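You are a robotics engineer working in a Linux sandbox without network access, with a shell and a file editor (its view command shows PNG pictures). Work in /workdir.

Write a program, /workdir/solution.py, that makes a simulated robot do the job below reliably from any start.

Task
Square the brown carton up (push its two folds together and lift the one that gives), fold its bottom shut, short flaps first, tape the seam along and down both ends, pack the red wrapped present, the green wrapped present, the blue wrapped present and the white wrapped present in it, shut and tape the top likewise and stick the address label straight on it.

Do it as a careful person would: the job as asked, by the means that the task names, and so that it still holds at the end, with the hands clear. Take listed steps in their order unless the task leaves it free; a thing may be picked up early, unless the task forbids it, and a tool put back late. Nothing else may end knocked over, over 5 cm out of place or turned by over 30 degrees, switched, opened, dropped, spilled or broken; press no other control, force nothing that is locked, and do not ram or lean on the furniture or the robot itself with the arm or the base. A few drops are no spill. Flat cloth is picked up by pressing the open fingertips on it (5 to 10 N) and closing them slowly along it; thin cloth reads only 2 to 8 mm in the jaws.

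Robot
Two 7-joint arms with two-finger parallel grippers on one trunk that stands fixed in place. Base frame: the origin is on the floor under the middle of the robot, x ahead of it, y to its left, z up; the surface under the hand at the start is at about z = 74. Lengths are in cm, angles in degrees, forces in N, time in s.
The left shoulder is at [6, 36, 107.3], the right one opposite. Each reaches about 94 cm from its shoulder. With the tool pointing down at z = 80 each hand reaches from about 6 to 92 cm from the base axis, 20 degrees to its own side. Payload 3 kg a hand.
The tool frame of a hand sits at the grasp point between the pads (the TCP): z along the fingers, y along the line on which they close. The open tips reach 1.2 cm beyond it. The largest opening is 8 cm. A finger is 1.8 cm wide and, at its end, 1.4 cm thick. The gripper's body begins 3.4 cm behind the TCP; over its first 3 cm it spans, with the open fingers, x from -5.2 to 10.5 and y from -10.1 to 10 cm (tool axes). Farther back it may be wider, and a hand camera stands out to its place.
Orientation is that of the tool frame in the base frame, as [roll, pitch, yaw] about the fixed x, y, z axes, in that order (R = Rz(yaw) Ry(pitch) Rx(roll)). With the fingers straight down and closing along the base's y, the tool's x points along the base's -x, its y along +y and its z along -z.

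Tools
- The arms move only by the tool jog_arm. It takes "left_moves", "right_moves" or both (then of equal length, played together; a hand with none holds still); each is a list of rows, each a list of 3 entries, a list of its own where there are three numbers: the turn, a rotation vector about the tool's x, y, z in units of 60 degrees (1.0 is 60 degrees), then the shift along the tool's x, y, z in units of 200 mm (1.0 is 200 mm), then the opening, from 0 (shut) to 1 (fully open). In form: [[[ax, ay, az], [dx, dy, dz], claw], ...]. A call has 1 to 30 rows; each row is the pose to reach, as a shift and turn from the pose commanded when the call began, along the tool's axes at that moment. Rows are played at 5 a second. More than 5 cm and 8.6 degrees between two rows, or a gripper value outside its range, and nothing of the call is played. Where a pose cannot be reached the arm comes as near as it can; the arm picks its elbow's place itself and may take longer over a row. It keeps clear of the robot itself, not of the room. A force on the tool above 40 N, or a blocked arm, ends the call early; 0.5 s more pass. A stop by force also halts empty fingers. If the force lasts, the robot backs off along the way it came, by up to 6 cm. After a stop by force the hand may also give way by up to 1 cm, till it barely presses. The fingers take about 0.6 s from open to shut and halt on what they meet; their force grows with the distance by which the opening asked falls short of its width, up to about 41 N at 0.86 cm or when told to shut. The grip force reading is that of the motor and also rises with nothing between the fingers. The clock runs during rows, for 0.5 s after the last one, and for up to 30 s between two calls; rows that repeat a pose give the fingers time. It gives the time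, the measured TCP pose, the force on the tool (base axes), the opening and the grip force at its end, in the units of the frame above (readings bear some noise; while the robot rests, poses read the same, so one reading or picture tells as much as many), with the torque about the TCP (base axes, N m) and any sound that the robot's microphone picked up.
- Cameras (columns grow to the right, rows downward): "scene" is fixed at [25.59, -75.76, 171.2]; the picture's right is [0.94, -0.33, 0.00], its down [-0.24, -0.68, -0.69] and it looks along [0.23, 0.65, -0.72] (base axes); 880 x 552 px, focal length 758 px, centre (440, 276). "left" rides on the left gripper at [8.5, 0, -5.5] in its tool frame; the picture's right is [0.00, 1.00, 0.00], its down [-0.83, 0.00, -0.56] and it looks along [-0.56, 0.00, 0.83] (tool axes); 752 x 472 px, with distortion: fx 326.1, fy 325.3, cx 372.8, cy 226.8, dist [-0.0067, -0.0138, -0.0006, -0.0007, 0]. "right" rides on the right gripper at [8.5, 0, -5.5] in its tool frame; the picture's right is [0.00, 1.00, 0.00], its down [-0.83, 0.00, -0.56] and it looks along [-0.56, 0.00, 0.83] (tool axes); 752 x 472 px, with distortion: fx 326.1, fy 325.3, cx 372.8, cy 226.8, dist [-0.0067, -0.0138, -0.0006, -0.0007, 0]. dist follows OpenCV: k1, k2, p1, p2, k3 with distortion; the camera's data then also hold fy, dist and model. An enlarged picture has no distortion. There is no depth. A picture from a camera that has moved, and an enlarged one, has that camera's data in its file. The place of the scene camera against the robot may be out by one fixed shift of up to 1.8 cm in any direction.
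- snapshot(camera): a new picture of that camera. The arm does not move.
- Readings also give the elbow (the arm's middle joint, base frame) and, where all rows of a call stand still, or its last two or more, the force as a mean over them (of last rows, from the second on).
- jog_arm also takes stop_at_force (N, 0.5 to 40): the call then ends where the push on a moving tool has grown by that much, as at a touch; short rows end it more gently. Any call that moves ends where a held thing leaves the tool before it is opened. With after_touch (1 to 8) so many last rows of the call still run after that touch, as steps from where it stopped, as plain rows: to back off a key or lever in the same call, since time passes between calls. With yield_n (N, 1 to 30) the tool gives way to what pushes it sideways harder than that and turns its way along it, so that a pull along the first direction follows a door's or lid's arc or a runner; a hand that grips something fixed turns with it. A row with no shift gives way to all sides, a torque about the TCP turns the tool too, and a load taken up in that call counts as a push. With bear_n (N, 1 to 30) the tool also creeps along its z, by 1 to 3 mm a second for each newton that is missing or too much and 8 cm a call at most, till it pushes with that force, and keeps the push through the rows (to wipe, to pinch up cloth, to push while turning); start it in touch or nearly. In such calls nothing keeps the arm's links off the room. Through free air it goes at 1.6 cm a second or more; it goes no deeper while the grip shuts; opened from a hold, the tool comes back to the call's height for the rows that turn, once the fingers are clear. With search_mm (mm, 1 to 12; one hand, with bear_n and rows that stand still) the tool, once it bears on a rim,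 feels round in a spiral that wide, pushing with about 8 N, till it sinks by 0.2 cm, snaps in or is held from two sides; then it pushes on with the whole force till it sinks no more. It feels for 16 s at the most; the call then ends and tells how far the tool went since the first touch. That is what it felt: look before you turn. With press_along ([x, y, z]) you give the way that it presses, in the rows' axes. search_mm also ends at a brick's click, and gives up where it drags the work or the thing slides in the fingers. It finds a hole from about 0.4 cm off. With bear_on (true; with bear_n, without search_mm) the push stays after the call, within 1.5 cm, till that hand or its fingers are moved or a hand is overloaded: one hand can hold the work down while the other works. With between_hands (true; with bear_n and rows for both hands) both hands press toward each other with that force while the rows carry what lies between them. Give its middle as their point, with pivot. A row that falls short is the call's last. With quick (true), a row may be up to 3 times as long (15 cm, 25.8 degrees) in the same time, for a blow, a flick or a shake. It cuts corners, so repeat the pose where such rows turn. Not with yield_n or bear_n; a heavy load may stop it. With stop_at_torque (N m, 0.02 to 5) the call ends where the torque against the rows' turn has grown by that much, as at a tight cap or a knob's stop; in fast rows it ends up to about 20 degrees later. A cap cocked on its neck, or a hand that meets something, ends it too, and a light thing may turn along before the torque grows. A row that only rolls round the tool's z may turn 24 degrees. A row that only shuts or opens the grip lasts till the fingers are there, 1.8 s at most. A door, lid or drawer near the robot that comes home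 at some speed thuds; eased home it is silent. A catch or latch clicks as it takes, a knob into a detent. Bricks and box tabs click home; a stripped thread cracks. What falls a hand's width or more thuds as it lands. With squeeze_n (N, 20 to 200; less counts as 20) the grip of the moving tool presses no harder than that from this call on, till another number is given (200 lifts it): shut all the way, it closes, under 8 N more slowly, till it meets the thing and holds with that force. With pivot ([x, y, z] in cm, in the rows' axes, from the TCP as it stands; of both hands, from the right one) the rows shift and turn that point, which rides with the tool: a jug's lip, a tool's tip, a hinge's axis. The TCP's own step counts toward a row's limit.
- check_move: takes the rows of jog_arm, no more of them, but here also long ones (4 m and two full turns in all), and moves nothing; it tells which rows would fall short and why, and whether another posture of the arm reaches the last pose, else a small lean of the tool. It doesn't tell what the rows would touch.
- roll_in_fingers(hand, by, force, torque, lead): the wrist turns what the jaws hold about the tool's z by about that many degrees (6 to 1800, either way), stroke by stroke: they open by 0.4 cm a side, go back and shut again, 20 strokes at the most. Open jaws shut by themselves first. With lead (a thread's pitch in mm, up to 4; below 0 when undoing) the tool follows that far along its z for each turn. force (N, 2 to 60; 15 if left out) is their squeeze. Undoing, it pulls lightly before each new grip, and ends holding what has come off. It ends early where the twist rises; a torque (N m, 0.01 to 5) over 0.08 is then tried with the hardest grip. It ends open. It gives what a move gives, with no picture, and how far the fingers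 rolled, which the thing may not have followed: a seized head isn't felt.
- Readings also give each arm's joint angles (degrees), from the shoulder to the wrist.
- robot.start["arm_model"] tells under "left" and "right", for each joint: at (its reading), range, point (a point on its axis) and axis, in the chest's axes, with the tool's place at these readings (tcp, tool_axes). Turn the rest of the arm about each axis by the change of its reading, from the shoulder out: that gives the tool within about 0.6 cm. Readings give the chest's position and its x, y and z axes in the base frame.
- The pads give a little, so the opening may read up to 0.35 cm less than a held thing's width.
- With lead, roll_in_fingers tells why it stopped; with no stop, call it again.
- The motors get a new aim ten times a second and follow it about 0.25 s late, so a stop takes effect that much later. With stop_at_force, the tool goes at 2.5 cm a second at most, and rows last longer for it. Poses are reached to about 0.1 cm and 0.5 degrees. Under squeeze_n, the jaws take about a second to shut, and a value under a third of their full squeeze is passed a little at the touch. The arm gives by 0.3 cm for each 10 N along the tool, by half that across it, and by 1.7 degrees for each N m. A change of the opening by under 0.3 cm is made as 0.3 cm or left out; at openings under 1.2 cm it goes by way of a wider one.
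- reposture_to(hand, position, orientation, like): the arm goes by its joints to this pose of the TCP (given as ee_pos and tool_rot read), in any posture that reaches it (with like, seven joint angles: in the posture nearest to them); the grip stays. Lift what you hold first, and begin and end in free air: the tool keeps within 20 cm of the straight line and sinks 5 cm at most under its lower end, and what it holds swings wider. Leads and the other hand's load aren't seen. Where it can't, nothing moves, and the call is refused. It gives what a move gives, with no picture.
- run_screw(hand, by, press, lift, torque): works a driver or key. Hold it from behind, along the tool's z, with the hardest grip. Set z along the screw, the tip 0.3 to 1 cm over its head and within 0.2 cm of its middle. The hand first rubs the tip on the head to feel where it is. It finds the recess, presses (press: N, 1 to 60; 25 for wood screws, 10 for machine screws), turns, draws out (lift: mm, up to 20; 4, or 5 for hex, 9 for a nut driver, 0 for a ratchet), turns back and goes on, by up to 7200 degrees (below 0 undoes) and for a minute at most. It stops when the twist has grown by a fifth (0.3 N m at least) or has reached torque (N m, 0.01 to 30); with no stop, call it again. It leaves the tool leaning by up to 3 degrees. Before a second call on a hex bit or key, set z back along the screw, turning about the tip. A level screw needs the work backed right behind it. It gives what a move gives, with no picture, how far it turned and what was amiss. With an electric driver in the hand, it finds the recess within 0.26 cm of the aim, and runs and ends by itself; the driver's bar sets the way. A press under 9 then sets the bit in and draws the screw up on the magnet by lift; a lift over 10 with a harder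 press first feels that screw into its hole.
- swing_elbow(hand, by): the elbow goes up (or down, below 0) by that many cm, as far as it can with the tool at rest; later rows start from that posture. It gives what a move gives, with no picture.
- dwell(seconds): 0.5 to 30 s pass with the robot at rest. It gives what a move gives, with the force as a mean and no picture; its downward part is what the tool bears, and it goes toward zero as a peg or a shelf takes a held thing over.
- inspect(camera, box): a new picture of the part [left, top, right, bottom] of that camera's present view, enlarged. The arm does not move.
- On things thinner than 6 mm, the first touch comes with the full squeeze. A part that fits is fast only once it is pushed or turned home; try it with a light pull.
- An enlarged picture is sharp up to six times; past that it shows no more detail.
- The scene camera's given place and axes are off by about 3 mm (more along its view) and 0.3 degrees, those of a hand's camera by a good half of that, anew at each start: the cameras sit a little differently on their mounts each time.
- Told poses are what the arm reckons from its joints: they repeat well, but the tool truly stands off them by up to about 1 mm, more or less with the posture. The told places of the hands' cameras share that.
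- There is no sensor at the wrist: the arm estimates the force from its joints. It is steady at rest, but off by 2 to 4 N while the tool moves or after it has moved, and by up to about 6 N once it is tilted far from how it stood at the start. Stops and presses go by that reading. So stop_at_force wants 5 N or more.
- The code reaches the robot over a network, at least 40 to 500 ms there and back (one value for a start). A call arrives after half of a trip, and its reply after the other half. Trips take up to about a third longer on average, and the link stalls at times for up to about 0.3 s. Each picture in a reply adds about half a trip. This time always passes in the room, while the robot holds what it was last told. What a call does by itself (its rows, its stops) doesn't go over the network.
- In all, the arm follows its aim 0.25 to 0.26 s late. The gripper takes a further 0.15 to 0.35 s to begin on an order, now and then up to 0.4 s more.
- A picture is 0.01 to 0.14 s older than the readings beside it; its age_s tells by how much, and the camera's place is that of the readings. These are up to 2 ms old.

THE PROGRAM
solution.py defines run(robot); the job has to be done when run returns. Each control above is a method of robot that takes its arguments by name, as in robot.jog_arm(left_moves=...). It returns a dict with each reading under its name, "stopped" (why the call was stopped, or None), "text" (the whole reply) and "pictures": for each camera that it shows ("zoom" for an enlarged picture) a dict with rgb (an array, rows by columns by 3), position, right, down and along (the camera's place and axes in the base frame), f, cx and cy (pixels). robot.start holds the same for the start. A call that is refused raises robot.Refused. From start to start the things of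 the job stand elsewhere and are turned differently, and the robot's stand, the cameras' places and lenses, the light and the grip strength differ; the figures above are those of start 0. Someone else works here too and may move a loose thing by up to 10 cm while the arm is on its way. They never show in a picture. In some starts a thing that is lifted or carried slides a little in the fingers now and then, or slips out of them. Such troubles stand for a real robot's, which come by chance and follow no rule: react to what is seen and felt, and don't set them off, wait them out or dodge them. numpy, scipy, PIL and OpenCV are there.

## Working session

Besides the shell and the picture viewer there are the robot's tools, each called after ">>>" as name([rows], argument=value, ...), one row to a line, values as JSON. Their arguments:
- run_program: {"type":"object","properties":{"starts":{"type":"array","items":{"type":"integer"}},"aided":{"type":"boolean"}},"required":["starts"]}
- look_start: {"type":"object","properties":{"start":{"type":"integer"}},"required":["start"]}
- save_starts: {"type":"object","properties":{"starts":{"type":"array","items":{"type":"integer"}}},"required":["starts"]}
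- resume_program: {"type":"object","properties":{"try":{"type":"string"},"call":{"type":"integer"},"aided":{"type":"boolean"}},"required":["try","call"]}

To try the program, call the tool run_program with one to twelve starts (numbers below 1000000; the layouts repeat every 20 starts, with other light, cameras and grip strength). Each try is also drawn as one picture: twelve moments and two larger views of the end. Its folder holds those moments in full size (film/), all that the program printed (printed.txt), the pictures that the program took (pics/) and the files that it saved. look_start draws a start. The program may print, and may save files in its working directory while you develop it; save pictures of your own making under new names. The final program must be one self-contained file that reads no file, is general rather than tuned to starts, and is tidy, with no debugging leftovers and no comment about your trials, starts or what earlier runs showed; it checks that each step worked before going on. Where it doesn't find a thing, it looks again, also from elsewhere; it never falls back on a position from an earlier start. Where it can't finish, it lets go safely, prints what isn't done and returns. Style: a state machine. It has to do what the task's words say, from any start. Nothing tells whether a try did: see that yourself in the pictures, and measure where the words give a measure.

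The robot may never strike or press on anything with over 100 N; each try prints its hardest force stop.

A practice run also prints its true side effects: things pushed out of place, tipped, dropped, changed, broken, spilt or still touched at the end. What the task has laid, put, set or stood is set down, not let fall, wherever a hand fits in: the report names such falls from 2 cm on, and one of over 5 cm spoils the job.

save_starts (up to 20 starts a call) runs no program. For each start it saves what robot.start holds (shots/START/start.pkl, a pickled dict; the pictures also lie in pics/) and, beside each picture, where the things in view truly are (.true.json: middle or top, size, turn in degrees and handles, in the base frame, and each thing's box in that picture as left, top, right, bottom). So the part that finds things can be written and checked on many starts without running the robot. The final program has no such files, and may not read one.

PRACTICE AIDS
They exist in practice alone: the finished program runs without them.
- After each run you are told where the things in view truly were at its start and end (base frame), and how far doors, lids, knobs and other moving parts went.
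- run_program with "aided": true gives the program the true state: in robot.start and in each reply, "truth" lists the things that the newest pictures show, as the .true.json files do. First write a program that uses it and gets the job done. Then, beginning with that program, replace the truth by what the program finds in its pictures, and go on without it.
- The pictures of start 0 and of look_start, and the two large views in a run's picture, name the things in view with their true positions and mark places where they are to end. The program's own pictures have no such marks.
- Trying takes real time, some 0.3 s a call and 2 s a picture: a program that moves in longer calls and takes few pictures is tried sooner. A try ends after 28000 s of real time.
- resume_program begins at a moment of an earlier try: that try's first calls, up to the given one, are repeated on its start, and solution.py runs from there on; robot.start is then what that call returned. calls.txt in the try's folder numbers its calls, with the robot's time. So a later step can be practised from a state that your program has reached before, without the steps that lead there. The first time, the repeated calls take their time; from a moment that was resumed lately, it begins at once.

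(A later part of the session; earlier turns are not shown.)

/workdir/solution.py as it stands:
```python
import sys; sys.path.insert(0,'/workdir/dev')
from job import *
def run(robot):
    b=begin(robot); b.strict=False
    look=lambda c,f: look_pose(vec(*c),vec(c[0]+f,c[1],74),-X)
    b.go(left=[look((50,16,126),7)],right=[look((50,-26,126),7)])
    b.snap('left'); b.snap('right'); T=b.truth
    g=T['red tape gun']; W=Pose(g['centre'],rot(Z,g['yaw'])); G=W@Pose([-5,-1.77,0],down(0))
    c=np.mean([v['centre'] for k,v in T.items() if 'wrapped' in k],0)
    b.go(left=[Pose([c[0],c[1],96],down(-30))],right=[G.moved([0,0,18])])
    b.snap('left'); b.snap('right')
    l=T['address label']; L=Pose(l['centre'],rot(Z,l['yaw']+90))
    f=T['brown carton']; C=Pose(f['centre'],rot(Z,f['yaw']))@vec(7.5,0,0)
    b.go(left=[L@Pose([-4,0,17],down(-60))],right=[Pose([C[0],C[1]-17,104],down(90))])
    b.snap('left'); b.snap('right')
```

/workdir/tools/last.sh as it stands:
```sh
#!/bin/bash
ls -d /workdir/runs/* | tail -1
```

```bash
cd /workdir; for r in 005 007 008 009 039 040; do echo "=== $r"; cat runs/${r}_start10/solution.py; done; cat dev/kin.py; cat dev/cam.py
```

```text
=== 005
import sys; sys.path.insert(0,'/workdir/dev')
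from lib import *
def run(robot):
    b=begin(robot)
    x=61.5
    L=Pose([x,5+0.9+1.5,75.4],down(-90)); R=Pose([x,-32-0.9-1.5,75.4],down(90))
    b.go(left=(L.moved([0,0,10]),4),right=(R.moved([0,0,10]),4))
    b.go(left=L,right=R,step=2)
    b.go(left=L.moved([0,-1.4,0]),step=1)
    b.save('a')
    b.go(right=R.moved([0,3,0]),step=0.2,stop_at_force=8)
    b.watch([x,-13,80],25)
    P=b.aim['right']
    def at(th): return P.moved([0,15*(1-np.cos(np.radians(th))),15*np.sin(np.radians(th))])
    for a0,a1 in ((0,8),(8,20),(20,35),(35,50)):
        b.go(right=[at(t) for t in np.linspace(a0,a1,6)[1:]])
        b.watch([x,-13,80],25,tag=str(a1))
    b.save('b')
    b.go(right=[at(t) for t in np.linspace(50,0,12)[1:]])
    b.watch([x,-13,80],25,tag='back')
=== 007
import sys; sys.path.insert(0,'/workdir/dev')
from lib import *
def run(robot):
    b=begin(robot); b.load('/workdir/runs/005_start10/state_a.pkl')
    x=61.5
    R=b.aim['right']
    b.go(right=R.moved([0,3,0]),step=0.2,stop_at_force=8)
    b.go(right=b.aim['right'].moved([0,0.6,0]),left=b.aim['left'].moved([0,-0.6,0]),step=0.2)
    b.save('a')
    P=b.aim['left']
    def at(th): return P.moved([0,-22*(1-np.cos(np.radians(th))),22*np.sin(np.radians(th))])
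    for a0,a1 in ((0,3),(3,7),(7,14),(14,22),(22,35)):
        if b.go(left=[at(t) for t in np.linspace(a0,a1,6)[1:]]): break
        if a1==3: b.zoom('left',[276,270,476,400]); b.zoom('right',[276,270,476,400])
        b.snap('right'); b.show(str(a1))
    b.save('b')
=== 008
import sys; sys.path.insert(0,'/workdir/dev')
from lib import *
def run(robot):
    b=begin(robot); b.load('/workdir/runs/007_start10/state_b.pkl')
    x=61.5
    L0,R0=b.pose['left'],b.pose['right']
    tip=vec(-0.9,0,0.5)
    A0,C0=L0@tip,R0@tip
    log(A0,C0)
    B=vec(x,-16.7,74.35)
    def AC(th,psi):
        a=np.radians(th-psi); p=np.radians(psi)
        return B+22*vec(0,np.cos(a),np.sin(a)), B+15*vec(0,-np.cos(p),np.sin(p))
    a,c=AC(37.5,0); dA=A0-a; dC=C0-c; log(dA,dC)
    def hands(th,psi,tilt):
        a,c=AC(th,psi)
        RL=rot(X,-tilt)@down(-90); RR=rot(X,tilt)@down(90)
        return Pose(a+dA-RL@tip,RL),Pose(c+dC-RR@tip,RR)
    def path(s0,s1,n=10):
        H=[hands(*(np.array(s0)+(np.array(s1)-np.array(s0))*f)) for f in np.linspace(0,1,n+1)[1:]]
        return b.go(left=[h[0] for h in H],right=[h[1] for h in H])
    S=[(37.5,0,0),(60,25,10),(90,40,20)]
    for s0,s1 in zip(S,S[1:]):
        path(s0,s1); b.watch([x,-13,85],30,tag=str(s1))
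    b.save('c')
    S=[(90,40,20),(80,35,20),(70,25,20),(60,15,20)]
    for s0,s1 in zip(S,S[1:]):
        path(s0,s1,5); b.watch([x,-13,85],30,tag=str(s1))
=== 009
import sys; sys.path.insert(0,'/workdir/dev')
from lib import *
def run(robot):
    b=begin(robot); b.load('/workdir/runs/008_start10/state_c.pkl')
    x=61.5
    tip=vec(-0.9,0,0.5)
    B=vec(x,-16.7,74.35)
    def AC(th,psi):
        a=np.radians(th-psi); p=np.radians(psi)
        return B+22*vec(0,np.cos(a),np.sin(a)), B+15*vec(0,-np.cos(p),np.sin(p))
    dA=vec(0.28,0.52,0.04); dC=vec(-0.02,-0.09,0.5)
    def hands(th,psi,tilt):
        a,c=AC(th,psi)
        RL=rot(X,-tilt)@down(-90); RR=rot(X,tilt)@down(90)
        return Pose(a+dA-RL@tip,RL),Pose(c+dC-RR@tip,RR)
    def path(s0,s1,n=10):
        H=[hands(*(np.array(s0)+(np.array(s1)-np.array(s0))*f)) for f in np.linspace(0,1,n+1)[1:]]
        return b.go(left=[h[0] for h in H],right=[h[1] for h in H])
    S=[(90,40,20),(115,60,32),(140,80,42),(125,68,36),(110,57,30),(95,45,25),(80,35,20),(60,15,20)]
    for s0,s1 in zip(S,S[1:]):
        path(s0,s1,6); b.snap('left'); b.show(str(s1))
    b.go(left=b.aim['left'].moved([0,6,6]),right=b.aim['right'].moved([0,-3,12]),step=1)
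    b.go(left=Pose([45,15,110],down(-45)),right=Pose([40,-45,110],down(45)))
    b.snap('left'); b.show('free'); b.watch([x,-13,85],30,tag='free'); b.save('d')
=== 039
import sys; sys.path.insert(0,'/workdir/dev')
from job import *
def run(robot):
    b=begin(robot); e=b.load('/workdir/runs/038_start10/state_w.pkl'); K=e['K']
    F=Pose([69.7,19.5,81.5],rot(Z,0))
    at=lambda x,z,p,c: (F@tool([x,0,z],rot(Y,p-90)@down(-90)),c)
    b.go(left=[Pose([58,20,100],down(-60)),at(0,10,50,4.5)],right=[Pose([60,-30,105],down(0)),look_pose(vec(72,-8,92),vec(73,19,88),-Z)])
    b.go(left=[at(0.5,3,50,4.5),at(0.7,0,50,4.5),at(1.3,0,50,4.5)],step=1)
    def see(t):
        p=b.snap('right'); import cam
        uv=cam.project(p,b.aim['left'].p+vec(4,0,0)); b.zoom('right',[uv[0]-120,uv[1]-75,uv[0]+120,uv[1]+75]); log(t,b.truth['address label'],b.truth.get('label feeder'))
    see('open'); b.grip('left',0); see('shut')
    b.go(left=at(1.5,2.5,45,0),step=0.5); see('2.5')
    b.go(left=at(2.5,6,40,0),step=0.5); see('6')
    b.go(left=at(3,12,40,0),step=0.8); see('12')
    b.go(left=at(1,15,20,0),step=0.8); see('15'); b.save('x',K=K)
=== 040
import sys; sys.path.insert(0,'/workdir/dev')
from job import *
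import cam
def run(robot):
    b=begin(robot); e=b.load('/workdir/runs/039_start10/state_x.pkl')
    K=Pose([57.6,-12.05,84.55],rot(Z,12))
    def lay(a,p,c=0,back=0,up=0):
        t=np.radians(a); R=rot(Y,p-90)@down(-90)
        h=vec(5.2-7.6*np.cos(t),3.6,7.6*np.sin(t)+up)
        return (K@tool(h,R,vec(0,0,1.2+2.4+back)),c)
    b.go(right=[look_pose(K@vec(0,-22,9),K@vec(0,3,2),-Z)])
    def see(t):
        p=b.snap('right'); uv=cam.project(p,K@vec(-2,3.6,3)); b.zoom('right',[uv[0]-160,uv[1]-100,uv[0]+160,uv[1]+100]); l=b.truth['address label']; log(t,np.round(K.inv()@vec(*l['centre']),2),l['yaw'],l['tilt'],l['foot_top_z'])
    b.go(left=[lay(57,40,up=8)],step=2.5); b.go(left=lay(57,40,up=1),step=1.5); see('above')
    b.go(left=[lay(57,40)]+[lay(a,52-12*a/57) for a in np.linspace(57,25,6)[1:]],step=0.6); see('25')
    b.go(left=[lay(a,52-12*a/57) for a in np.linspace(25,0,6)[1:]],step=0.6); see('0'); b.save('y',K=K)
    b.go(left=[lay(0,52,1.2)]); see('open')
    b.go(left=[lay(0,52,1.2,1.0)],step=0.3); see('back1')
    b.go(left=[lay(0,52,1.2,3.0)],step=0.3); see('back3')
    b.go(left=[lay(0,52,1.2,8.0)],step=1); see('back8'); b.save('z',K=K)
from lib import *
import pickle
M=pickle.load(open('/workdir/shots/0/start.pkl','rb'))['arm_model']
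CH=vec(0,0,107.28)
def rod(a,t):
    K=np.array([[0,-a[2],a[1]],[a[2],0,-a[0]],[-a[1],a[0],0]]); return np.eye(3)+np.sin(t)*K+(1-np.cos(t))*K@K
def fk(h,q):
    m=M[h]; R=np.eye(3); p=np.zeros(3); A=[];P=[]
    for i in range(7):
        a=unit(m['axis'][i]); c=np.array(m['point'][i]); A.append(R@a); P.append(R@c+p+CH)
        Q=rod(a,np.radians(q[i]-m['at'][i])); p=p+R@(c-Q@c); R=R@Q
    return Pose(R@np.array(m['tcp'])+p+CH,R@np.array(m['tool_axes']).T),np.array(A),np.array(P)
def ik(h,T,q,it=60,pull=0.0):
    q=np.array(q,float); lo,hi=np.array(M[h]['range']).T; mid=(lo+hi)/2; half=(hi-lo)/2
    for k in range(it):
        F,A,P=fk(h,q); e=np.r_[(T.p-F.p)/20,np.radians(rotvec(T.R@F.R.T))]
        if np.abs(e).max()<2e-4 and k>2: break
        J=np.vstack([np.cross(A,F.p-P).T/20,A.T])
        u=(q-mid)/half; w=1/(1+ 30*np.abs(u)**8); Jw=J*w
        Ji=Jw.T@np.linalg.inv(Jw@J.T+1e-4*np.eye(6))
        g=-0.05*np.sign(u)*np.abs(u)**7*(k<it-15)
        d=Ji@e+(np.eye(7)-Ji@J)@g; d*=min(1,0.25/max(np.abs(d).max(),1e-9))
        q=np.clip(q+np.degrees(d),lo,hi)
    F,_,P=fk(h,q); return q,F.gap(T),np.min(np.minimum(q-lo,hi-q)),P
def follow(h,poses,q=None,verbose=True):
    q=np.array(M[h]['at']) if q is None else q; cur=fk(h,q)[0]; worst=(0,0,999)
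    for T in poses:
        d,a=cur.gap(T); n=int(max(1,d/5,a/10)); w=[0,0,999]
        for k in range(1,n+1):
            q,g,m,P=ik(h,cur.toward(T,k/n),q); w=[max(w[0],g[0]),max(w[1],g[1]),min(w[2],m)]
        cur=T; worst=(max(worst[0],w[0]),max(worst[1],w[1]),min(worst[2],w[2]))
        if verbose: print(h[0],T,np.round(q).astype(int).tolist(),'err %.1f %.1f margin %.0f'%tuple(w),'elbow',P[3].round().tolist(),'wrist',P[5].round().tolist())
    return q,worst
import numpy as np, json, cv2
from PIL import Image
def load(path):
    c=json.load(open(path.replace('.png','.json'))); c={k:(np.array(v) if isinstance(v,list) else v) for k,v in c.items()}
    c['rgb']=np.array(Image.open(path).convert('RGB')); return c
def KD(c): return np.array([[c['f'],0,c['cx']],[0,c.get('fy',c['f']),c['cy']],[0,0,1.]]), np.array(c.get('dist',np.zeros(5)),float)
def axes(c): return np.array([c['right'],c['down'],c['along']],float)
def project(c,P):
    P=np.asarray(P,float); q=(P.reshape(-1,3)-c['position'])@axes(c).T
    K,D=KD(c); x=q[:,0]/q[:,2]; y=q[:,1]/q[:,2]; r2=x*x+y*y; r2c=np.minimum(r2,2.5); k=1+D[0]*r2c+D[1]*r2c*r2c
    u=K[0,0]*(x*k+2*D[2]*x*y+D[3]*(r2+2*x*x))+K[0,2]; v=K[1,1]*(y*k+D[2]*(r2+2*y*y)+2*D[3]*x*y)+K[1,2]
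    return np.stack([u,v],-1).reshape(P.shape[:-1]+(2,))
def rays(c,uv):
    K,D=KD(c); n=cv2.undistortPoints(np.asarray(uv,float).reshape(-1,1,2),K,D).reshape(-1,2)
    return np.c_[n,np.ones(len(n))]@axes(c)
def onplane(c,uv,p0,n=(0,0,1)):
    if np.isscalar(p0): p0=np.array([0,0,p0])
    r=rays(c,uv); n=np.array(n,float); t=((p0-c['position'])@n)/(r@n); return c['position']+r*t[:,None]
def rectify(c,o,ex,ey,rx,ry,res=20):
    xs=np.arange(rx[0],rx[1],1/res); ys=np.arange(ry[1],ry[0],-1/res)
    G=np.asarray(o,float)+xs[None,:,None]*np.asarray(ex,float)+ys[:,None,None]*np.asarray(ey,float)
    uv=project(c,G).astype(np.float32); return cv2.remap(c['rgb'],uv[...,0],uv[...,1],cv2.INTER_CUBIC)
def grid(im,rx,ry,res,every=1,lab=2):
    im=im.copy(); ov=im.copy()
    for x in range(int(np.ceil(rx[0])),int(rx[1])+1):
        if x%every==0: u=int((x-rx[0])*res); cv2.line(ov,(u,0),(u,im.shape[0]),(0,255,255) if x%5==0 else (255,255,255),1)
    for y in range(int(np.ceil(ry[0])),int(ry[1])+1):
        if y%every==0: v=int((ry[1]-y)*res); cv2.line(ov,(0,v),(im.shape[1],v),(0,255,255) if y%5==0 else (255,255,255),1)
    im=cv2.addWeighted(im,.75,ov,.25,0)
    for x in range(int(np.ceil(rx[0])),int(rx[1])+1):
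        if x%lab==0: cv2.putText(im,str(x),(int((x-rx[0])*res)+2,12),0,.4,(255,255,0),1)
    for y in range(int(np.ceil(ry[0])),int(ry[1])+1):
        if y%lab==0: cv2.putText(im,str(y),(2,int((ry[1]-y)*res)-2),0,.4,(255,255,0),1)
    return im
```

```bash
cd /workdir; for r in 023 026 027 028 032 033 035 037 038; do echo "=== $r"; cat runs/${r}_start10/solution.py; done; cat solution.py
```

```text
=== 023
import sys; sys.path.insert(0,'/workdir/dev')
from job import *
def run(robot):
    b=begin(robot); b.load('/workdir/runs/009_start10/state_d.pkl')
    stand_up(b,vec(56.6,-12.1,87.9),0,(57,-11),-90)
    b.grip('left',4); b.go(left=b.aim['left'].moved([0,0,10]))
    b.go(left=Pose([58,0,115],down(-30)),right=Pose([50,-35,110],down(0)))
    c,yaw=carton_truth(b); log(c,yaw); b.save('b')
    K=Pose([c[0],c[1],91.3],rot(Z,wrap(yaw-90,180)+90))
    fold_short(b,K); b.go(left=Pose([55,15,112],down(-45)))
    c,yaw=carton_truth(b); log(c,yaw); K=Pose([c[0],c[1],91.3],rot(Z,wrap(yaw-90,180)+90)); b.save('c',K=K)
    K2=Pose([57,-11,91.3],rot(Z,15))
    pinch_turn(b,K,K2); c,yaw=carton_truth(b); log(c,yaw); b.save('d',K=K2)
    fold_long(b,K2); b.save('e',K=K2)
=== 026
import sys; sys.path.insert(0,'/workdir/dev')
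from job import *
def run(robot):
    b=begin(robot); e=b.load('/workdir/runs/025_start10/state_f.pkl'); G=e['G']
    K=Pose([56.6,-9.25,91.9],rot(Z,14))
    gun=lambda x,z,tilt: K@gun_at(vec(x,0,z),180,tilt)@G
    b.go(right=gun(13.6,-5,0),step=1); b.wait(0.5)
    for x in (12.8,12.5,12.2,11.9): b.go(right=gun(x,-5,0),step=0.3)
    b.go(right=gun(12.0,-0.3,0),step=0.5)
    b.go(right=[gun(11.4+0.8*np.cos(a),0.8*np.sin(a),0) for a in np.radians([15,30,45,60,75,90])])
    b.go(right=gun(7,0.8,0),step=0.5); b.snap('left'); b.show()
    b.go(right=gun(2,0.8,0),step=0.5); b.snap('left'); b.show(); b.save('g',K=K,G=G,W=e['W'])
    b.go(left=b.aim['left'].moved([0,0,6]),step=1); b.snap('left'); b.show()
    b.go(left=look_pose(K@vec(10,20,16),K@vec(6,0,0),-Z)); b.snap('left'); b.show()
=== 027
import sys; sys.path.insert(0,'/workdir/dev')
from job import *
def run(robot):
    b=begin(robot); e=b.load('/workdir/runs/026_start10/state_g.pkl'); G=e['G']; K=e['K']
    gun=lambda x,z,tilt: K@gun_at(vec(x,0,z),180,tilt)@G
    b.go(left=b.aim['left'].moved([0,0,6]),step=1)
    b.go(left=[look_pose(K@vec(5,22,16),K@vec(0,0,0),-Z)])
    for x,t in ((-2,10),(-6,20),(-9,30),(-11.4,40)): b.go(right=gun(x,0.8,t),step=0.7)
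    b.snap('left')
    hold=lambda z: (K@tool([5,4.5,z],rot(X,-25)@down(-90),vec(0.9,0,1.2)),5)
    b.go(left=[hold(6),hold(1)]); b.go(left=hold(-0.5),step=0.3); b.save('h',**e)
    b.go(right=[gun(-11.4-0.9*np.cos(a),0.9*np.sin(a),t) for a,t in zip(np.radians([75,60,45,30,15,0]),np.linspace(42,52,6))])
    for z in (-1,-2,-3,-4,-5): b.go(right=gun(-11.95,z,52),step=0.5)
    b.snap('left'); b.watch(K@vec(-11,0,-3),14); b.save('i',**e)
    for t,x in ((45,-11.95),(38,-11.95),(30,-12.3),(20,-12.8)): b.go(right=gun(x,-5,t))
    b.go(right=gun(-18,-5,30),step=1); b.go(right=gun(-18,6,30).moved([3,-18,0]),step=2)
    b.go(left=hold(10)); b.watch(K@vec(-5,0,-3),16)
    b.go(left=look_pose(K@vec(-24,8,10),K@vec(-11,0,-3),-Z)); b.snap('left')
=== 028
import sys; sys.path.insert(0,'/workdir/dev')
from job import *
def run(robot):
    b=begin(robot); e=b.load('/workdir/runs/027_start10/state_i.pkl'); G=e['G']; K=e['K']; W=e['W']
    b.aim=dict(b.pose); b.n=136
    P=W@G
    b.go(right=P.moved([0,0,25])); b.go(right=P.moved([0,0,2])); b.go(right=P,step=0.5); b.grip('right',6); b.go(right=P.moved([0,0,22]))
    b.snap('left')
    b.go(left=Pose([50,10,112],down(0)))
    b.go(right=[Pose([60,-25,108],down(0)),Pose([68,-15,106],down(100)),look_pose(K@vec(24,-8,12),K@vec(11,0,-2),-Z)]); b.snap('right'); b.zoom('right',[226,130,526,320])
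    b.go(right=Pose([60,-30,108],down(90))); b.go(right=Pose([45,-45,105],down(0))); b.watch(K@vec(0,0,-3),17)
    b.save('j',**e)
=== 032
import sys; sys.path.insert(0,'/workdir/dev')
from job import *
def run(robot):
    b=begin(robot); e=b.load('/workdir/runs/028_start10/state_j.pkl')
    b.repose('right',Pose([55,-35,108],down(105)),[0,10,0,115,0,55,-100])
    b.repose('left',Pose([52,15,108],down(-75)),[0,10,20,115,0,55,-70])
    flip(b,(56.7,-9.15),15); b.save('k')
    b.go(left=[Pose([55,10,106],down(15)),Pose([55,5,106],down(-75))],right=[Pose([58,-30,106],down(15)),Pose([58,-28,106],down(105))])
    c,yaw=carton_truth(b); log(c,yaw); K=Pose([c[0],c[1],c[2]+4.7],rot(Z,wrap(yaw-15,180)+15)); b.save('l',K=K)
    splay_long(b,K); b.save('m',K=K)
=== 033
import sys; sys.path.insert(0,'/workdir/dev')
from job import *
def run(robot):
    b=begin(robot); e=b.load('/workdir/runs/032_start10/state_m.pkl'); K=e['K']
    b.go(left=Pose([55,15,105],down(-90)),right=Pose([45,-45,110],down(60)))
    b.snap('left')
    pack(b,K); b.save('n',K=K)
    b.go(left=Pose([55,10,105],down(-75)),right=Pose([58,-30,105],down(105)))
    c,yaw=carton_truth(b); log(c,yaw); K=Pose([c[0],c[1],c[2]+4.7],rot(Z,wrap(yaw-15,180)+15)); b.save('o',K=K)
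    unsplay(b,K); b.save('p',K=K)
=== 035
import sys; sys.path.insert(0,'/workdir/dev')
from job import *
def run(robot):
    b=begin(robot); e=b.load('/workdir/runs/033_start10/state_p.pkl'); K=e['K']
    def find(H):
        c,yaw=carton_truth(b); log(c,yaw); return Pose([c[0],c[1],83.95],rot(Z,wrap(yaw-H,180)+H))
    nudge(b,K,(-3,-12,-20)); b.go(left=Pose([55,15,105],down(-60)),right=Pose([55,-30,105],down(15)))
    normal(b,b.aim['left'],b.aim['right'])
    K2=Pose([57,-11,83.95],rot(Z,90))
    pinch_turn(b,K,K2); b.go(right=Pose([55,-35,105],down(0))); K=find(90); b.save('q',K=K)
    fold_short(b,K); b.go(left=Pose([55,15,105],down(-45))); K=find(90); b.save('r',K=K)
    K2=Pose([57,-11,83.95],rot(Z,15))
    pinch_turn(b,K,K2); K=find(15); b.save('s',K=K)
    fold_long(b,K); b.go(right=Pose([50,-42,105],down(0)),left=hold_pose(K,-8,12)); K=find(15); b.save('t',K=K)
    hold_down(b,K); K=find(15); b.snap('right'); t=b.truth['red tape gun']; W=Pose(t['centre'],rot(Z,t['yaw'])); b.save('u',K=K,W=W)
    tape(b,K.moved([0,0,0.6]),W)
    b.go(left=look_pose(K@vec(-24,8,14),K@vec(-11,0,-3),-Z)); b.snap('left'); K=find(15); b.save('v',K=K)
=== 037
import sys; sys.path.insert(0,'/workdir/dev')
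from job import *
def run(robot):
    b=begin(robot); e=b.load('/workdir/runs/035_start10/state_s.pkl'); K=e['K']
    def find(H):
        c,yaw=carton_truth(b); log(c,yaw); return Pose([c[0],c[1],83.95],rot(Z,wrap(yaw-H,180)+H))
    fold_long2(b,K); b.go(right=Pose([50,-42,105],down(0))); K=find(15)
    b.snap('right'); t=b.truth['red tape gun']; W=Pose(t['centre'],rot(Z,t['yaw'])); b.save('u',K=K,W=W)
    tape(b,K.moved([0,0,0.6]),W)
    b.go(left=look_pose(K@vec(-24,8,14),K@vec(-11,0,-3),-Z)); b.snap('left'); K=find(15); b.save('v',K=K)
=== 038
import sys; sys.path.insert(0,'/workdir/dev')
from job import *
def run(robot):
    b=begin(robot); e=b.load('/workdir/runs/037_start10/state_v.pkl'); K=e['K']
    b.go(left=Pose([50,0,105],down(0))); b.go(left=Pose([55,20,105],down(0)))
    normal(b,Pose([55,20,105],down(0)),Pose([50,-42,105],down(0)))
    L=vec(73,19.5,81)
    b.go(left=look_pose(L+vec(-14,0,16),L,-Z)); b.snap('left')
    b.go(left=[Pose([60,30,100],down(-45)),look_pose(L+vec(-6,22,7),L+vec(0,0,4),-Z)]); b.snap('left'); b.zoom('left',[226,150,526,340])
    b.go(left=[Pose([55,30,100],down(-45)),Pose([55,20,100],down(0))]); b.save('w',K=K)
import sys; sys.path.insert(0,'/workdir/dev')
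from job import *
def run(robot):
    b=begin(robot); b.strict=False
    look=lambda c,f: look_pose(vec(*c),vec(c[0]+f,c[1],74),-X)
    b.go(left=[look((50,16,126),7)],right=[look((50,-26,126),7)])
    b.snap('left'); b.snap('right'); T=b.truth
    g=T['red tape gun']; W=Pose(g['centre'],rot(Z,g['yaw'])); G=W@Pose([-5,-1.77,0],down(0))
    c=np.mean([v['centre'] for k,v in T.items() if 'wrapped' in k],0)
    b.go(left=[Pose([c[0],c[1],96],down(-30))],right=[G.moved([0,0,18])])
    b.snap('left'); b.snap('right')
    l=T['address label']; L=Pose(l['centre'],rot(Z,l['yaw']+90))
    f=T['brown carton']; C=Pose(f['centre'],rot(Z,f['yaw']))@vec(7.5,0,0)
    b.go(left=[L@Pose([-4,0,17],down(-60))],right=[Pose([C[0],C[1]-17,104],down(90))])
    b.snap('left'); b.snap('right')
```

View /workdir/start0/pics/000_scene.png

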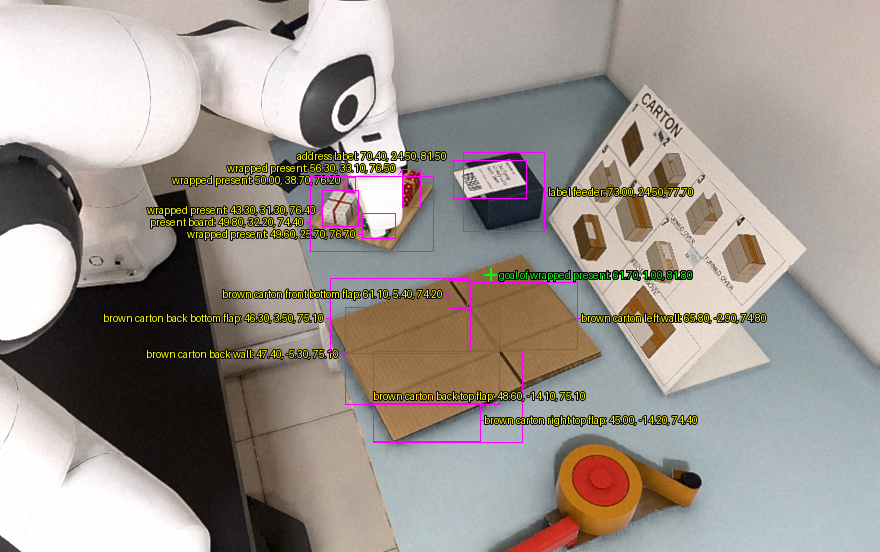

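```bash
cd /workdir; ls runs | tr '\n' ' '; ls runs/037_start10 runs/037_start10/pics; cat runs/037_start10/log.txt | cut -c1-260 | head -70
```

```text
002_start0 003_start10 004_start10 005_start10 006_start10 007_start10 008_start10 009_start10 010_start10 011_start10 012_start10 013_start10 014_start10 015_start10 016_start10 017_start10 018_start10 019_start10 020_start10 021_start10 022_start10 023_start10 024_start10 025_start10 026_start10 027_start10 028_start10 029_start10 030_start10 031_start10 032_start10 033_start10 034_start10 035_start10 036_start10 037_start10 038_start10 039_start10 040_start10 041_start20 041_start21 041_start22 041_start23 042_start24 042_start25 042_start26 042_start27 042_start28 042_start29 042_start30 042_start31 042_start32 042_start33 042_start34 042_start35 043_start36 043_start37 043_start38 043_start39 043_start41 runs/037_start10:
calls.txt
film
film.png
log.txt
pics
printed.txt
solution.py
state_u.pkl
state_v.pkl

runs/037_start10/pics:
343_left.json
343_left.png
349_left.json
349_left.png
353_left.json
353_left.png
357_left.json
357_left.png
360_left.json
360_left.png
361_right.json
361_right.png
376_left.json
376_left.png
391_left.json
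391_left.png
392_left.json
392_left.png
#286 t=459.1  {'stops so far': '1, the hardest at 60 N'}
    l P([55.88, -6.92, 96.15] z[-0.0, -0.0, -1.0] x[-0.26, 0.97, 0.0]) err [0.04, -0.02, 0.0] 0.2 F[-1.0, 3.0, 0.1] M[-0.31, 0.0, -0.05] o8.0 g0.0 q[12, 30, 34, 100, -19, 57, -23]
    r P([65.36, -17.4, 96.98] z[-0.08, 0.33, -0.94] x[0.25, -0.91, -0.34]) err [-0.02, -0.01, 0.05] 0.3 F[1.0, -1.6, -0.6] M[0.07, -0.04, -0.13] o0.0 g26.5 q[1, 20, 13, 109, 19, 54, -104]
#287 t=460.1  {'stops so far': '1, the hardest at 60 N'}
    l P([55.88, -6.9, 91.15] z[-0.0, -0.0, -1.0] x[-0.26, 0.97, -0.0]) err [0.04, -0.0, 0.0] 0.2 F[-1.7, -1.3, 1.1] M[0.1, -0.11, 0.1] o8.0 g0.1 q[13, 34, 32, 101, -21, 52, -21]
    r P([65.38, -17.42, 93.91] z[-0.08, 0.33, -0.94] x[0.24, -0.91, -0.34]) err [0.0, -0.03, -0.02] 0.3 F[-0.3, 1.1, -0.2] M[-0.14, -0.19, 0.06] o0.0 g25.9 q[1, 22, 13, 110, 20, 50, -104]
#288 t=462.4  {'stops so far': '1, the hardest at 60 N'}
    l P([55.84, -6.91, 85.0] z[-0.0, -0.0, -1.0] x[-0.26, 0.97, -0.0]) err [0.0, -0.01, 0.15] 0.2 F[0.3, 1.6, 4.3] M[0.13, -0.11, 0.11] o7.96 g0.1 q[15, 39, 28, 101, -25, 46, -19]
#289 t=464.0  {'stops so far': '1, the hardest at 60 N'}
    r P([65.35, -17.44, 92.94] z[-0.08, 0.33, -0.94] x[0.24, -0.91, -0.34]) err [-0.03, -0.05, 0.51] 0.3 F[-2.0, 0.1, 8.2] M[-0.03, 0.03, 0.13] o0.0 g26.8 q[1, 23, 13, 110, 20, 49, -105]
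#290 t=466.4  {'stops so far': '1, the hardest at 60 N'}
    r P([64.38, -13.64, 91.43] z[-0.13, 0.49, -0.86] x[0.22, -0.83, -0.51]) err [-0.02, 0.08, 0.13] 0.1 F[1.9, -0.3, 2.6] M[0.18, -0.05, 0.02] o0.0 g26.9 q[-2, 27, 18, 110, 30, 50, -112]
  [291] truth first: back T 35.3 | front T -6.9 | left T 92.6 | right T 93.0 | back wall 92.3 | right wall 87.7 | left wall 87.7 | front B 89.9 | left B 89.7 | brown carton [54.7, -3.7, 79.3] y15.0 t90
#292 t=468.2  {'stops so far': '1, the hardest at 60 N'}
    l P([55.92, -6.87, 96.22] z[-0.0, -0.0, -1.0] x[-0.26, 0.97, -0.0]) err [0.08, 0.03, 0.07] 0.2 F[-0.4, 0.4, -2.0] M[-0.03, 0.01, -0.05] o8.0 g0.0 q[12, 29, 33, 100, -18, 57, -23]
#293 t=471.3  {'stops so far': '1, the hardest at 60 N'}
    l P([50.1, -6.24, 97.75] z[0.25, 0.07, -0.97] x[-0.93, -0.25, -0.26]) err [0.06, 0.04, 0.06] 0.2 F[0.2, -0.4, -0.6] M[0.2, 0.1, 0.03] o8.0 g0.1 q[30, 14, 17, 117, -25, 45, 79]
#294 t=475.5  {'stops so far': '1, the hardest at 60 N'}
    r P([64.08, -12.43, 85.95] z[-0.17, 0.62, -0.76] x[0.2, -0.74, -0.65]) err [-0.05, 0.29, 0.63] 0.3 F[-2.9, 4.5, 11.9] M[0.02, -0.04, 0.05] o0.0 g26.8 q[-5, 35, 21, 108, 39, 49, -122]
  [295] truth anchored: back T 90.3 | front T -6.9 | left T 90.0 | right T 90.0 | back wall 92.3 | right wall 87.7 | back B 89.9 | front B 89.9 | left B 89.7 | right B 89.7 | brown carton [55.7, -4.5, 79.3] y11.0 t90
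#296 t=476.9  {'stops so far': '1, the hardest at 60 N'}
    l P([50.03, -6.24, 91.71] z[0.25, 0.07, -0.97] x[-0.93, -0.25, -0.26]) err [-0.01, 0.04, 0.02] 0.1 F[-0.9, 1.5, 2.6] M[0.09, 0.08, 0.0] o8.0 g0.1 q[31, 20, 15, 118, -30, 38, 83]
#297 t=482.3  {'stops so far': '1, the hardest at 60 N'}
    l P([51.83, -13.17, 85.85] z[0.25, 0.07, -0.97] x[-0.93, -0.25, -0.26]) err [-0.01, -0.18, 0.36] 0.3 F[0.9, -1.3, 5.2] M[-0.12, 0.03, 0.02] o4.49 g0.0 q[36, 36, 15, 102, -35, 41, 88]
  [298] truth second: back T 90.3 | front T 90.0 | left T 90.0 | right T 90.0 | back wall 92.3 | right wall 87.7 | left wall 87.7 | back B 89.9 | left B 89.7 | right B 89.7 | brown carton [55.6, -4.6, 79.3] y12.0 t90
#299 t=484.8  {'stops so far': '1, the hardest at 60 N'}
    r P([65.29, -17.2, 97.57] z[-0.09, 0.33, -0.94] x[0.24, -0.91, -0.35]) err [-0.04, 0.0, -0.06] 0.2 F[2.0, -2.9, -1.2] M[0.27, 0.03, 0.06] o0.0 g26.5 q[0, 20, 14, 108, 19, 55, -103]
#300 t=488.4  {'stops so far': '1, the hardest at 60 N'}
    r P([49.93, -41.98, 105.0] z[-0.0, 0.0, -1.0] x[-1.0, 0.0, 0.0]) err [-0.07, 0.02, 0.0] 0.1 F[2.0, -0.1, -2.0] M[-0.02, 0.08, 0.0] o0.0 g26.2 q[-12, -16, 4, 140, 2, 57, -9]
  [301] truth : back T 89.9 | front T 89.9 | left T 89.7 | right T 89.7 | back wall 92.3 | left wall 87.7 | back B 89.9 | front B 89.9 | left B 89.7 | right B 89.7 | brown carton [55.6, -4.6, 79.2] y12.0 t90
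[ 57.45 -12.1   79.25] 12.0
SAVED u call 302
#303 t=490.5  {'stops so far': '1, the hardest at 60 N'}
    r P([58.67, -45.7, 88.9] z[-0.0, 0.0, -1.0] x[-0.99, -0.16, 0.0]) err [0.03, -0.07, 0.0] 0.2 F[0.8, -0.1, -0.8] M[-0.08, -0.01, 0.05] o6.04 g0.1 q[-13, 14, 3, 130, -1, 36, -19]
#304 t=492.7  {'stops so far': '1, the hardest at 60 N'}
    r P([58.65, -45.58, 76.92] z[-0.0, 0.0, -1.0] x[-0.99, -0.16, 0.0]) err [0.01, 0.05, 0.02] 0.2 F[-1.1, -0.2, 0.3] M[-0.01, -0.18, 0.14] o6.04 g0.0 q[-12, 30, 2, 128, -2, 22, -18]
#305 t=494.0 grip {'stops so far': '1, the hardest at 60 N'}
    r P([58.64, -45.61, 76.93] z[-0.0, -0.0, -1.0] x[-0.99, -0.16, 0.0]) err [0.0, 0.02, 0.03] 0.1 F[-1.9, -0.5, 0.0] M[0.13, -0.22, 0.18] o2.18 g33.6 q[-12, 30, 2, 128, -2, 22, -18]
#306 t=496.6  {'stops so far': '1, the hardest at 60 N'}
    r P([58.67, -45.62, 104.94] z[-0.01, -0.0, -1.0] x[-0.99, -0.16, 0.01]) err [0.03, 0.01, 0.04] 0.7 F[0.3, -1.5, -7.4] M[-0.03, 0.24, -0.07] o2.18 g34.1 q[-13, 0, 3, 122, 0, 59, -19]
#307 t=501.1  {'stops so far': '1, the hardest at 60 N'}
    r P([74.98, -8.44, 111.72] z[-0.2, 0.98, 0.0] x[-0.0, -0.0, 1.0]) err [0.04, -0.06, 0.02] 0.3 F[1.5, -1.2, -7.1] M[-0.16, -0.13, 0.18] o2.18 g33.7 q[-6, 44, 17, 73, 77, 90, 64]
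#308 t=503.1  {'stops so far': '1, the hardest at 60 N'}
    r P([74.43, -8.45, 98.67] z[-0.21, 0.98, -0.0] x[0.0, 0.0, 1.0]) err [-0.02, 0.04, -0.03] 0.1 F[0.9, -0.7, -6.1] M[-0.19, -0.08, 0.13] o2.18 g34.0 q[-5, 54, 16, 74, 75, 88, 54]
   roller [13.99  0.05 -5.03]
#309 t=505.1  {'heard': 'rip', 'stops so far': '1, the hardest at 60 N'}
    r P([72.49, -8.89, 98.73] z[-0.21, 0.98, -0.0] x[-0.03, -0.01, 1.0]) err [0.09, 0.03, 0.03] 1.6 F[7.1, 0.7, -7.4] M[0.3, -0.75, 0.45] o2.18 g34.0 q[-7, 50, 16, 80, 75, 88, 50]
   roller [ 1.253e+01  1.000e-02 -5.060e+00]
#310 t=507.8  {'heard': 'rip', 'stops so far': '1, the hardest at 60 N'}
    r P([72.5, -8.92, 103.54] z[-0.21, 0.98, 0.0] x[-0.02, -0.01, 1.0]) err [0.1, 0.0, 0.14] 1.3 F[4.2, 0.5, -8.3] M[0.36, -0.74, 0.01] o2.18 g33.6 q[-7, 45, 17, 82, 76, 88, 54]
   roller [12.44  0.   -0.23]
#311 t=512.8  {'heard': 'rip, rip, rip', 'stops so far': '1, the hardest at 60 N'}
    r P([62.73, -10.94, 104.84] z[-0.21, 0.98, 0.0] x[0.0, 0.0, 1.0]) err [0.02, 0.04, 0.39] 0.2 F[5.0, 0.0, 2.9] M[0.02, 0.09, 0.35] o2.18 g34.8 q[-12, 28, 18, 107, 79, 90, 47]
   roller [1.96 0.05 1.15]
#312 t=514.7  {'stops so far': '1, the hardest at 60 N'}
    l P([51.89, -12.91, 91.54] z[0.25, 0.07, -0.97] x[-0.93, -0.25, -0.26]) err [0.05, 0.08, 0.05] 0.3 F[-0.8, 2.1, -0.6] M[-0.16, 0.0, -0.01] o4.52 g0.0 q[34, 30, 17, 103, -31, 46, 85]
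#313 t=518.4  {'stops so far': '1, the hardest at 60 N'}
    l P([57.64, 0.6, 98.42] z[-0.01, -0.35, -0.94] x[0.01, 0.94, -0.35]) err [0.01, 0.03, 0.06] 0.1 F[-2.5, -0.2, -0.5] M[0.11, -0.04, 0.15] o4.52 g0.1 q[-26, 28, 61, 117, -11, 39, -54]
#314 t=523.2  {'heard': 'rip, rip, rip, rip', 'stops so far': '1, the hardest at 60 N'}
    r P([48.96, -13.88, 104.82] z[-0.2, 0.98, 0.0] x[-0.33, -0.07, 0.94]) err [0.02, 0.03, 0.34] 0.8 F[3.3, -1.2, 2.8] M[0.18, -0.43, 0.15] o2.18 g34.0 q[-17, 8, 18, 135, 80, 94, 17]
#315 t=527.9  {'heard': 'rip, rip, rip', 'stops so far': '1, the hardest at 60 N'}
    r P([36.74, -16.55, 102.31] z[-0.21, 0.98, 0.0] x[-0.64, -0.14, 0.76]) err [-0.05, -0.06, 0.17] 0.6 F[2.5, -0.2, -0.4] M[0.22, -0.55, 0.41] o2.18 g34.5 q[-18, -6, 15, 156, 77, 99, -13]
   roller [-11.29  -0.05   1.02]
  [316] truth : red tape gun [41.2, -15.5, 99.6] y12.0 t90 | back T 90.3 | front T 90.3 | left T 90.0 | right T 90.0 | back wall 92.3 | right wall 87.7 | left wall 87.7 | front B 90.0 | right B 89.7 | brown carton [55.6, -4.6, 79.2] y12.0 t90
#317 t=529.7  {'stops so far': '1, the hardest at 60 N'}
    l P([61.45, -6.88, 86.96] z[0.09, -0.42, -0.91] x[-0.19, 0.89, -0.42]) err [-0.02, 0.08, -0.06] 0.2 F[-3.8, -2.2, 1.2] M[0.32, -0.23, 0.25] o5.03 g0.0 q[-2, 45, 41, 106, -20, 22, -36]
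#318 t=531.4  {'stops so far': '1, the hardest at 60 N'}
    l P([61.51, -7.01, 85.9] z[0.09, -0.42, -0.9] x[-0.19, 0.89, -0.43]) err [0.04, -0.05, 0.38] 0.3 F[-4.0, -0.9, 6.3] M[0.13, 0.08, 0.2] o5.03 g0.7 q[-2, 46, 40, 105, -20, 21, -36]
#319 t=536.7  {'heard': 'rip, rip', 'stops so far': '1, the hardest at 60 N'}
    r P([32.93, -17.25, 93.97] z[-0.21, 0.98, -0.0] x[-0.76, -0.16, 0.63]) err [-0.15, 0.03, -0.03] 1.3 F[-1.5, -1.0, -5.1] M[-0.45, 0.52, 0.29] o2.22 g33.9 q[-18, 7, 14, 159, 74, 92, -37]
```

```bash
cd /workdir; cat tools/montage.py tools/v.sh tools/lg.sh tools/p.sh; ls runs/009_start10/pics runs/023_start10/pics runs/035_start10/pics runs/032_start10/pics runs/033_start10/pics | tr '\n' ' '; python3 - <<'E'
import cv2,glob,numpy as np
ps=['runs/009_start10/pics/'+p for p in sorted(__import__('os').listdir('runs/009_start10/pics')) if p.endswith('png')][-2:-1]
ps+=sorted(glob.glob('runs/023_start10/pics/*.png'))[:11]
ims=[cv2.resize(cv2.imread(p),(470,295)) for p in ps]
for p,i in zip(ps,ims): cv2.putText(i,p[5:8]+p[-14:],(5,15),0,.5,(0,255,255),1)
cv2.imwrite('view/m.png',np.vstack([np.hstack(ims[i:i+3]) for i in range(0,12,3)]))
E
```

```text
import sys
from PIL import Image, ImageDraw
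def montage(paths, out, cols=3, w=600, labels=None):
    ims=[Image.open(p).convert('RGB') if isinstance(p,str) else p for p in paths]
    ims=[i.resize((w,int(i.height*w/i.width)),Image.LANCZOS) for i in ims]
    h=max(i.height for i in ims)
    rows=(len(ims)+cols-1)//cols
    M=Image.new('RGB',(cols*w,rows*h))
    d=ImageDraw.Draw(M)
    for k,i in enumerate(ims):
        M.paste(i,((k%cols)*w,(k//cols)*h))
        l=labels[k] if labels else (paths[k][-30:] if isinstance(paths[k],str) else str(k))
        d.text(((k%cols)*w+3,(k//cols)*h+3),l,fill=(255,255,0))
    M.save(out)
if __name__=='__main__':
    montage(sys.argv[4:],sys.argv[1],int(sys.argv[2]),int(sys.argv[3]))
#!/bin/bash
# montage of the newest run's pictures: v.sh cols width [sed range]
cd /workdir; d=${RUN:-$(tools/last.sh)}
python3 tools/montage.py view/m.png ${1:-3} ${2:-500} $(ls $d/pics/*.png | grep -v /000_ | sed -n "${3:-1,\$p}")
#!/bin/bash
# short log of the newest run
cd /workdir; d=${RUN:-$(tools/last.sh)}
cat $d/log.txt | sed -E "s/ z\[[^]]*\] x\[[^]]*\]\)//; s/ M\[[^]]*\]//; s/, 'stops so far.*//; s/\{'stops so far.*//; s/\(the readings.*//; s/[a-z]+ [TB] -?[0-2]\.[0-9] \| //g; s/red tape gun [^|]*\| //; s/(back|right) wall [0-9.]* \| //g; s/brown carton/C/; s/, /,/g" | grep -v '^#.*t=[0-9.]* *$' | cut -c1-${W:-200} | sed -n "${1:-1,\$p}"
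#!/bin/bash
# montage of last N pictures: p.sh N cols width [glob]
cd /workdir; d=${RUN:-$(tools/last.sh)}
python3 tools/montage.py view/m.png ${2:-3} ${3:-500} $(ls $d/pics/*${4}*.png | tail -${1:-6})
runs/009_start10/pics: 027_zoom.json 027_zoom.png 029_left.json 029_left.png 031_left.json 031_left.png 034_left.json 034_left.png 036_left.json 036_left.png 038_left.json 038_left.png 041_left.json 041_left.png 043_left.json 043_left.png 047_left.json 047_left.png 048_zoom.json 048_zoom.png  runs/023_start10/pics: 050_zoom.json 050_zoom.png 055_left.json 055_left.png 058_left.json 058_left.png 063_left.json 063_left.png 068_left.json 068_left.png 071_right.json 071_right.png 074_right.json 074_right.png 076_right.json 076_right.png 081_left.json 081_left.png 090_left.json 090_left.png 095_left.json 095_left.png 098_left.json 098_left.png 102_left.json 102_left.png 104_left.json 104_left.png 106_left.json 106_left.png  runs/032_start10/pics: 190_zoom.json 190_zoom.png 199_left.json 199_left.png 201_left.json 201_left.png 210_left.json 210_left.png 214_left.json 214_left.png 216_left.json 216_left.png 219_left.json 219_left.png  runs/033_start10/pics: 220_left.json 220_left.png 223_left.json 223_left.png 233_zoom.json 233_zoom.png 237_left.json 237_left.png 247_zoom.json 247_zoom.png 250_left.json 250_left.png 260_zoom.json 260_zoom.png 263_left.json 263_left.png 273_zoom.json 273_zoom.png 276_left.json 276_left.png 279_left.json 279_left.png 283_left.json 283_left.png 285_left.json 285_left.png 287_left.json 287_left.png 289_left.json 289_left.png 291_left.json 291_left.png 293_left.json 293_left.png 296_left.json 296_left.png  runs/035_start10/pics: 298_left.json 298_left.png 303_left.json 303_left.png 306_left.json 306_left.png 309_left.json 309_left.png 322_left.json 322_left.png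 325_right.json 325_right.png 327_right.json 327_right.png 330_right.json 330_right.png 334_left.json 334_left.png 341_left.json 341_left.png 348_left.json 348_left.png 352_left.json 352_left.png 
```

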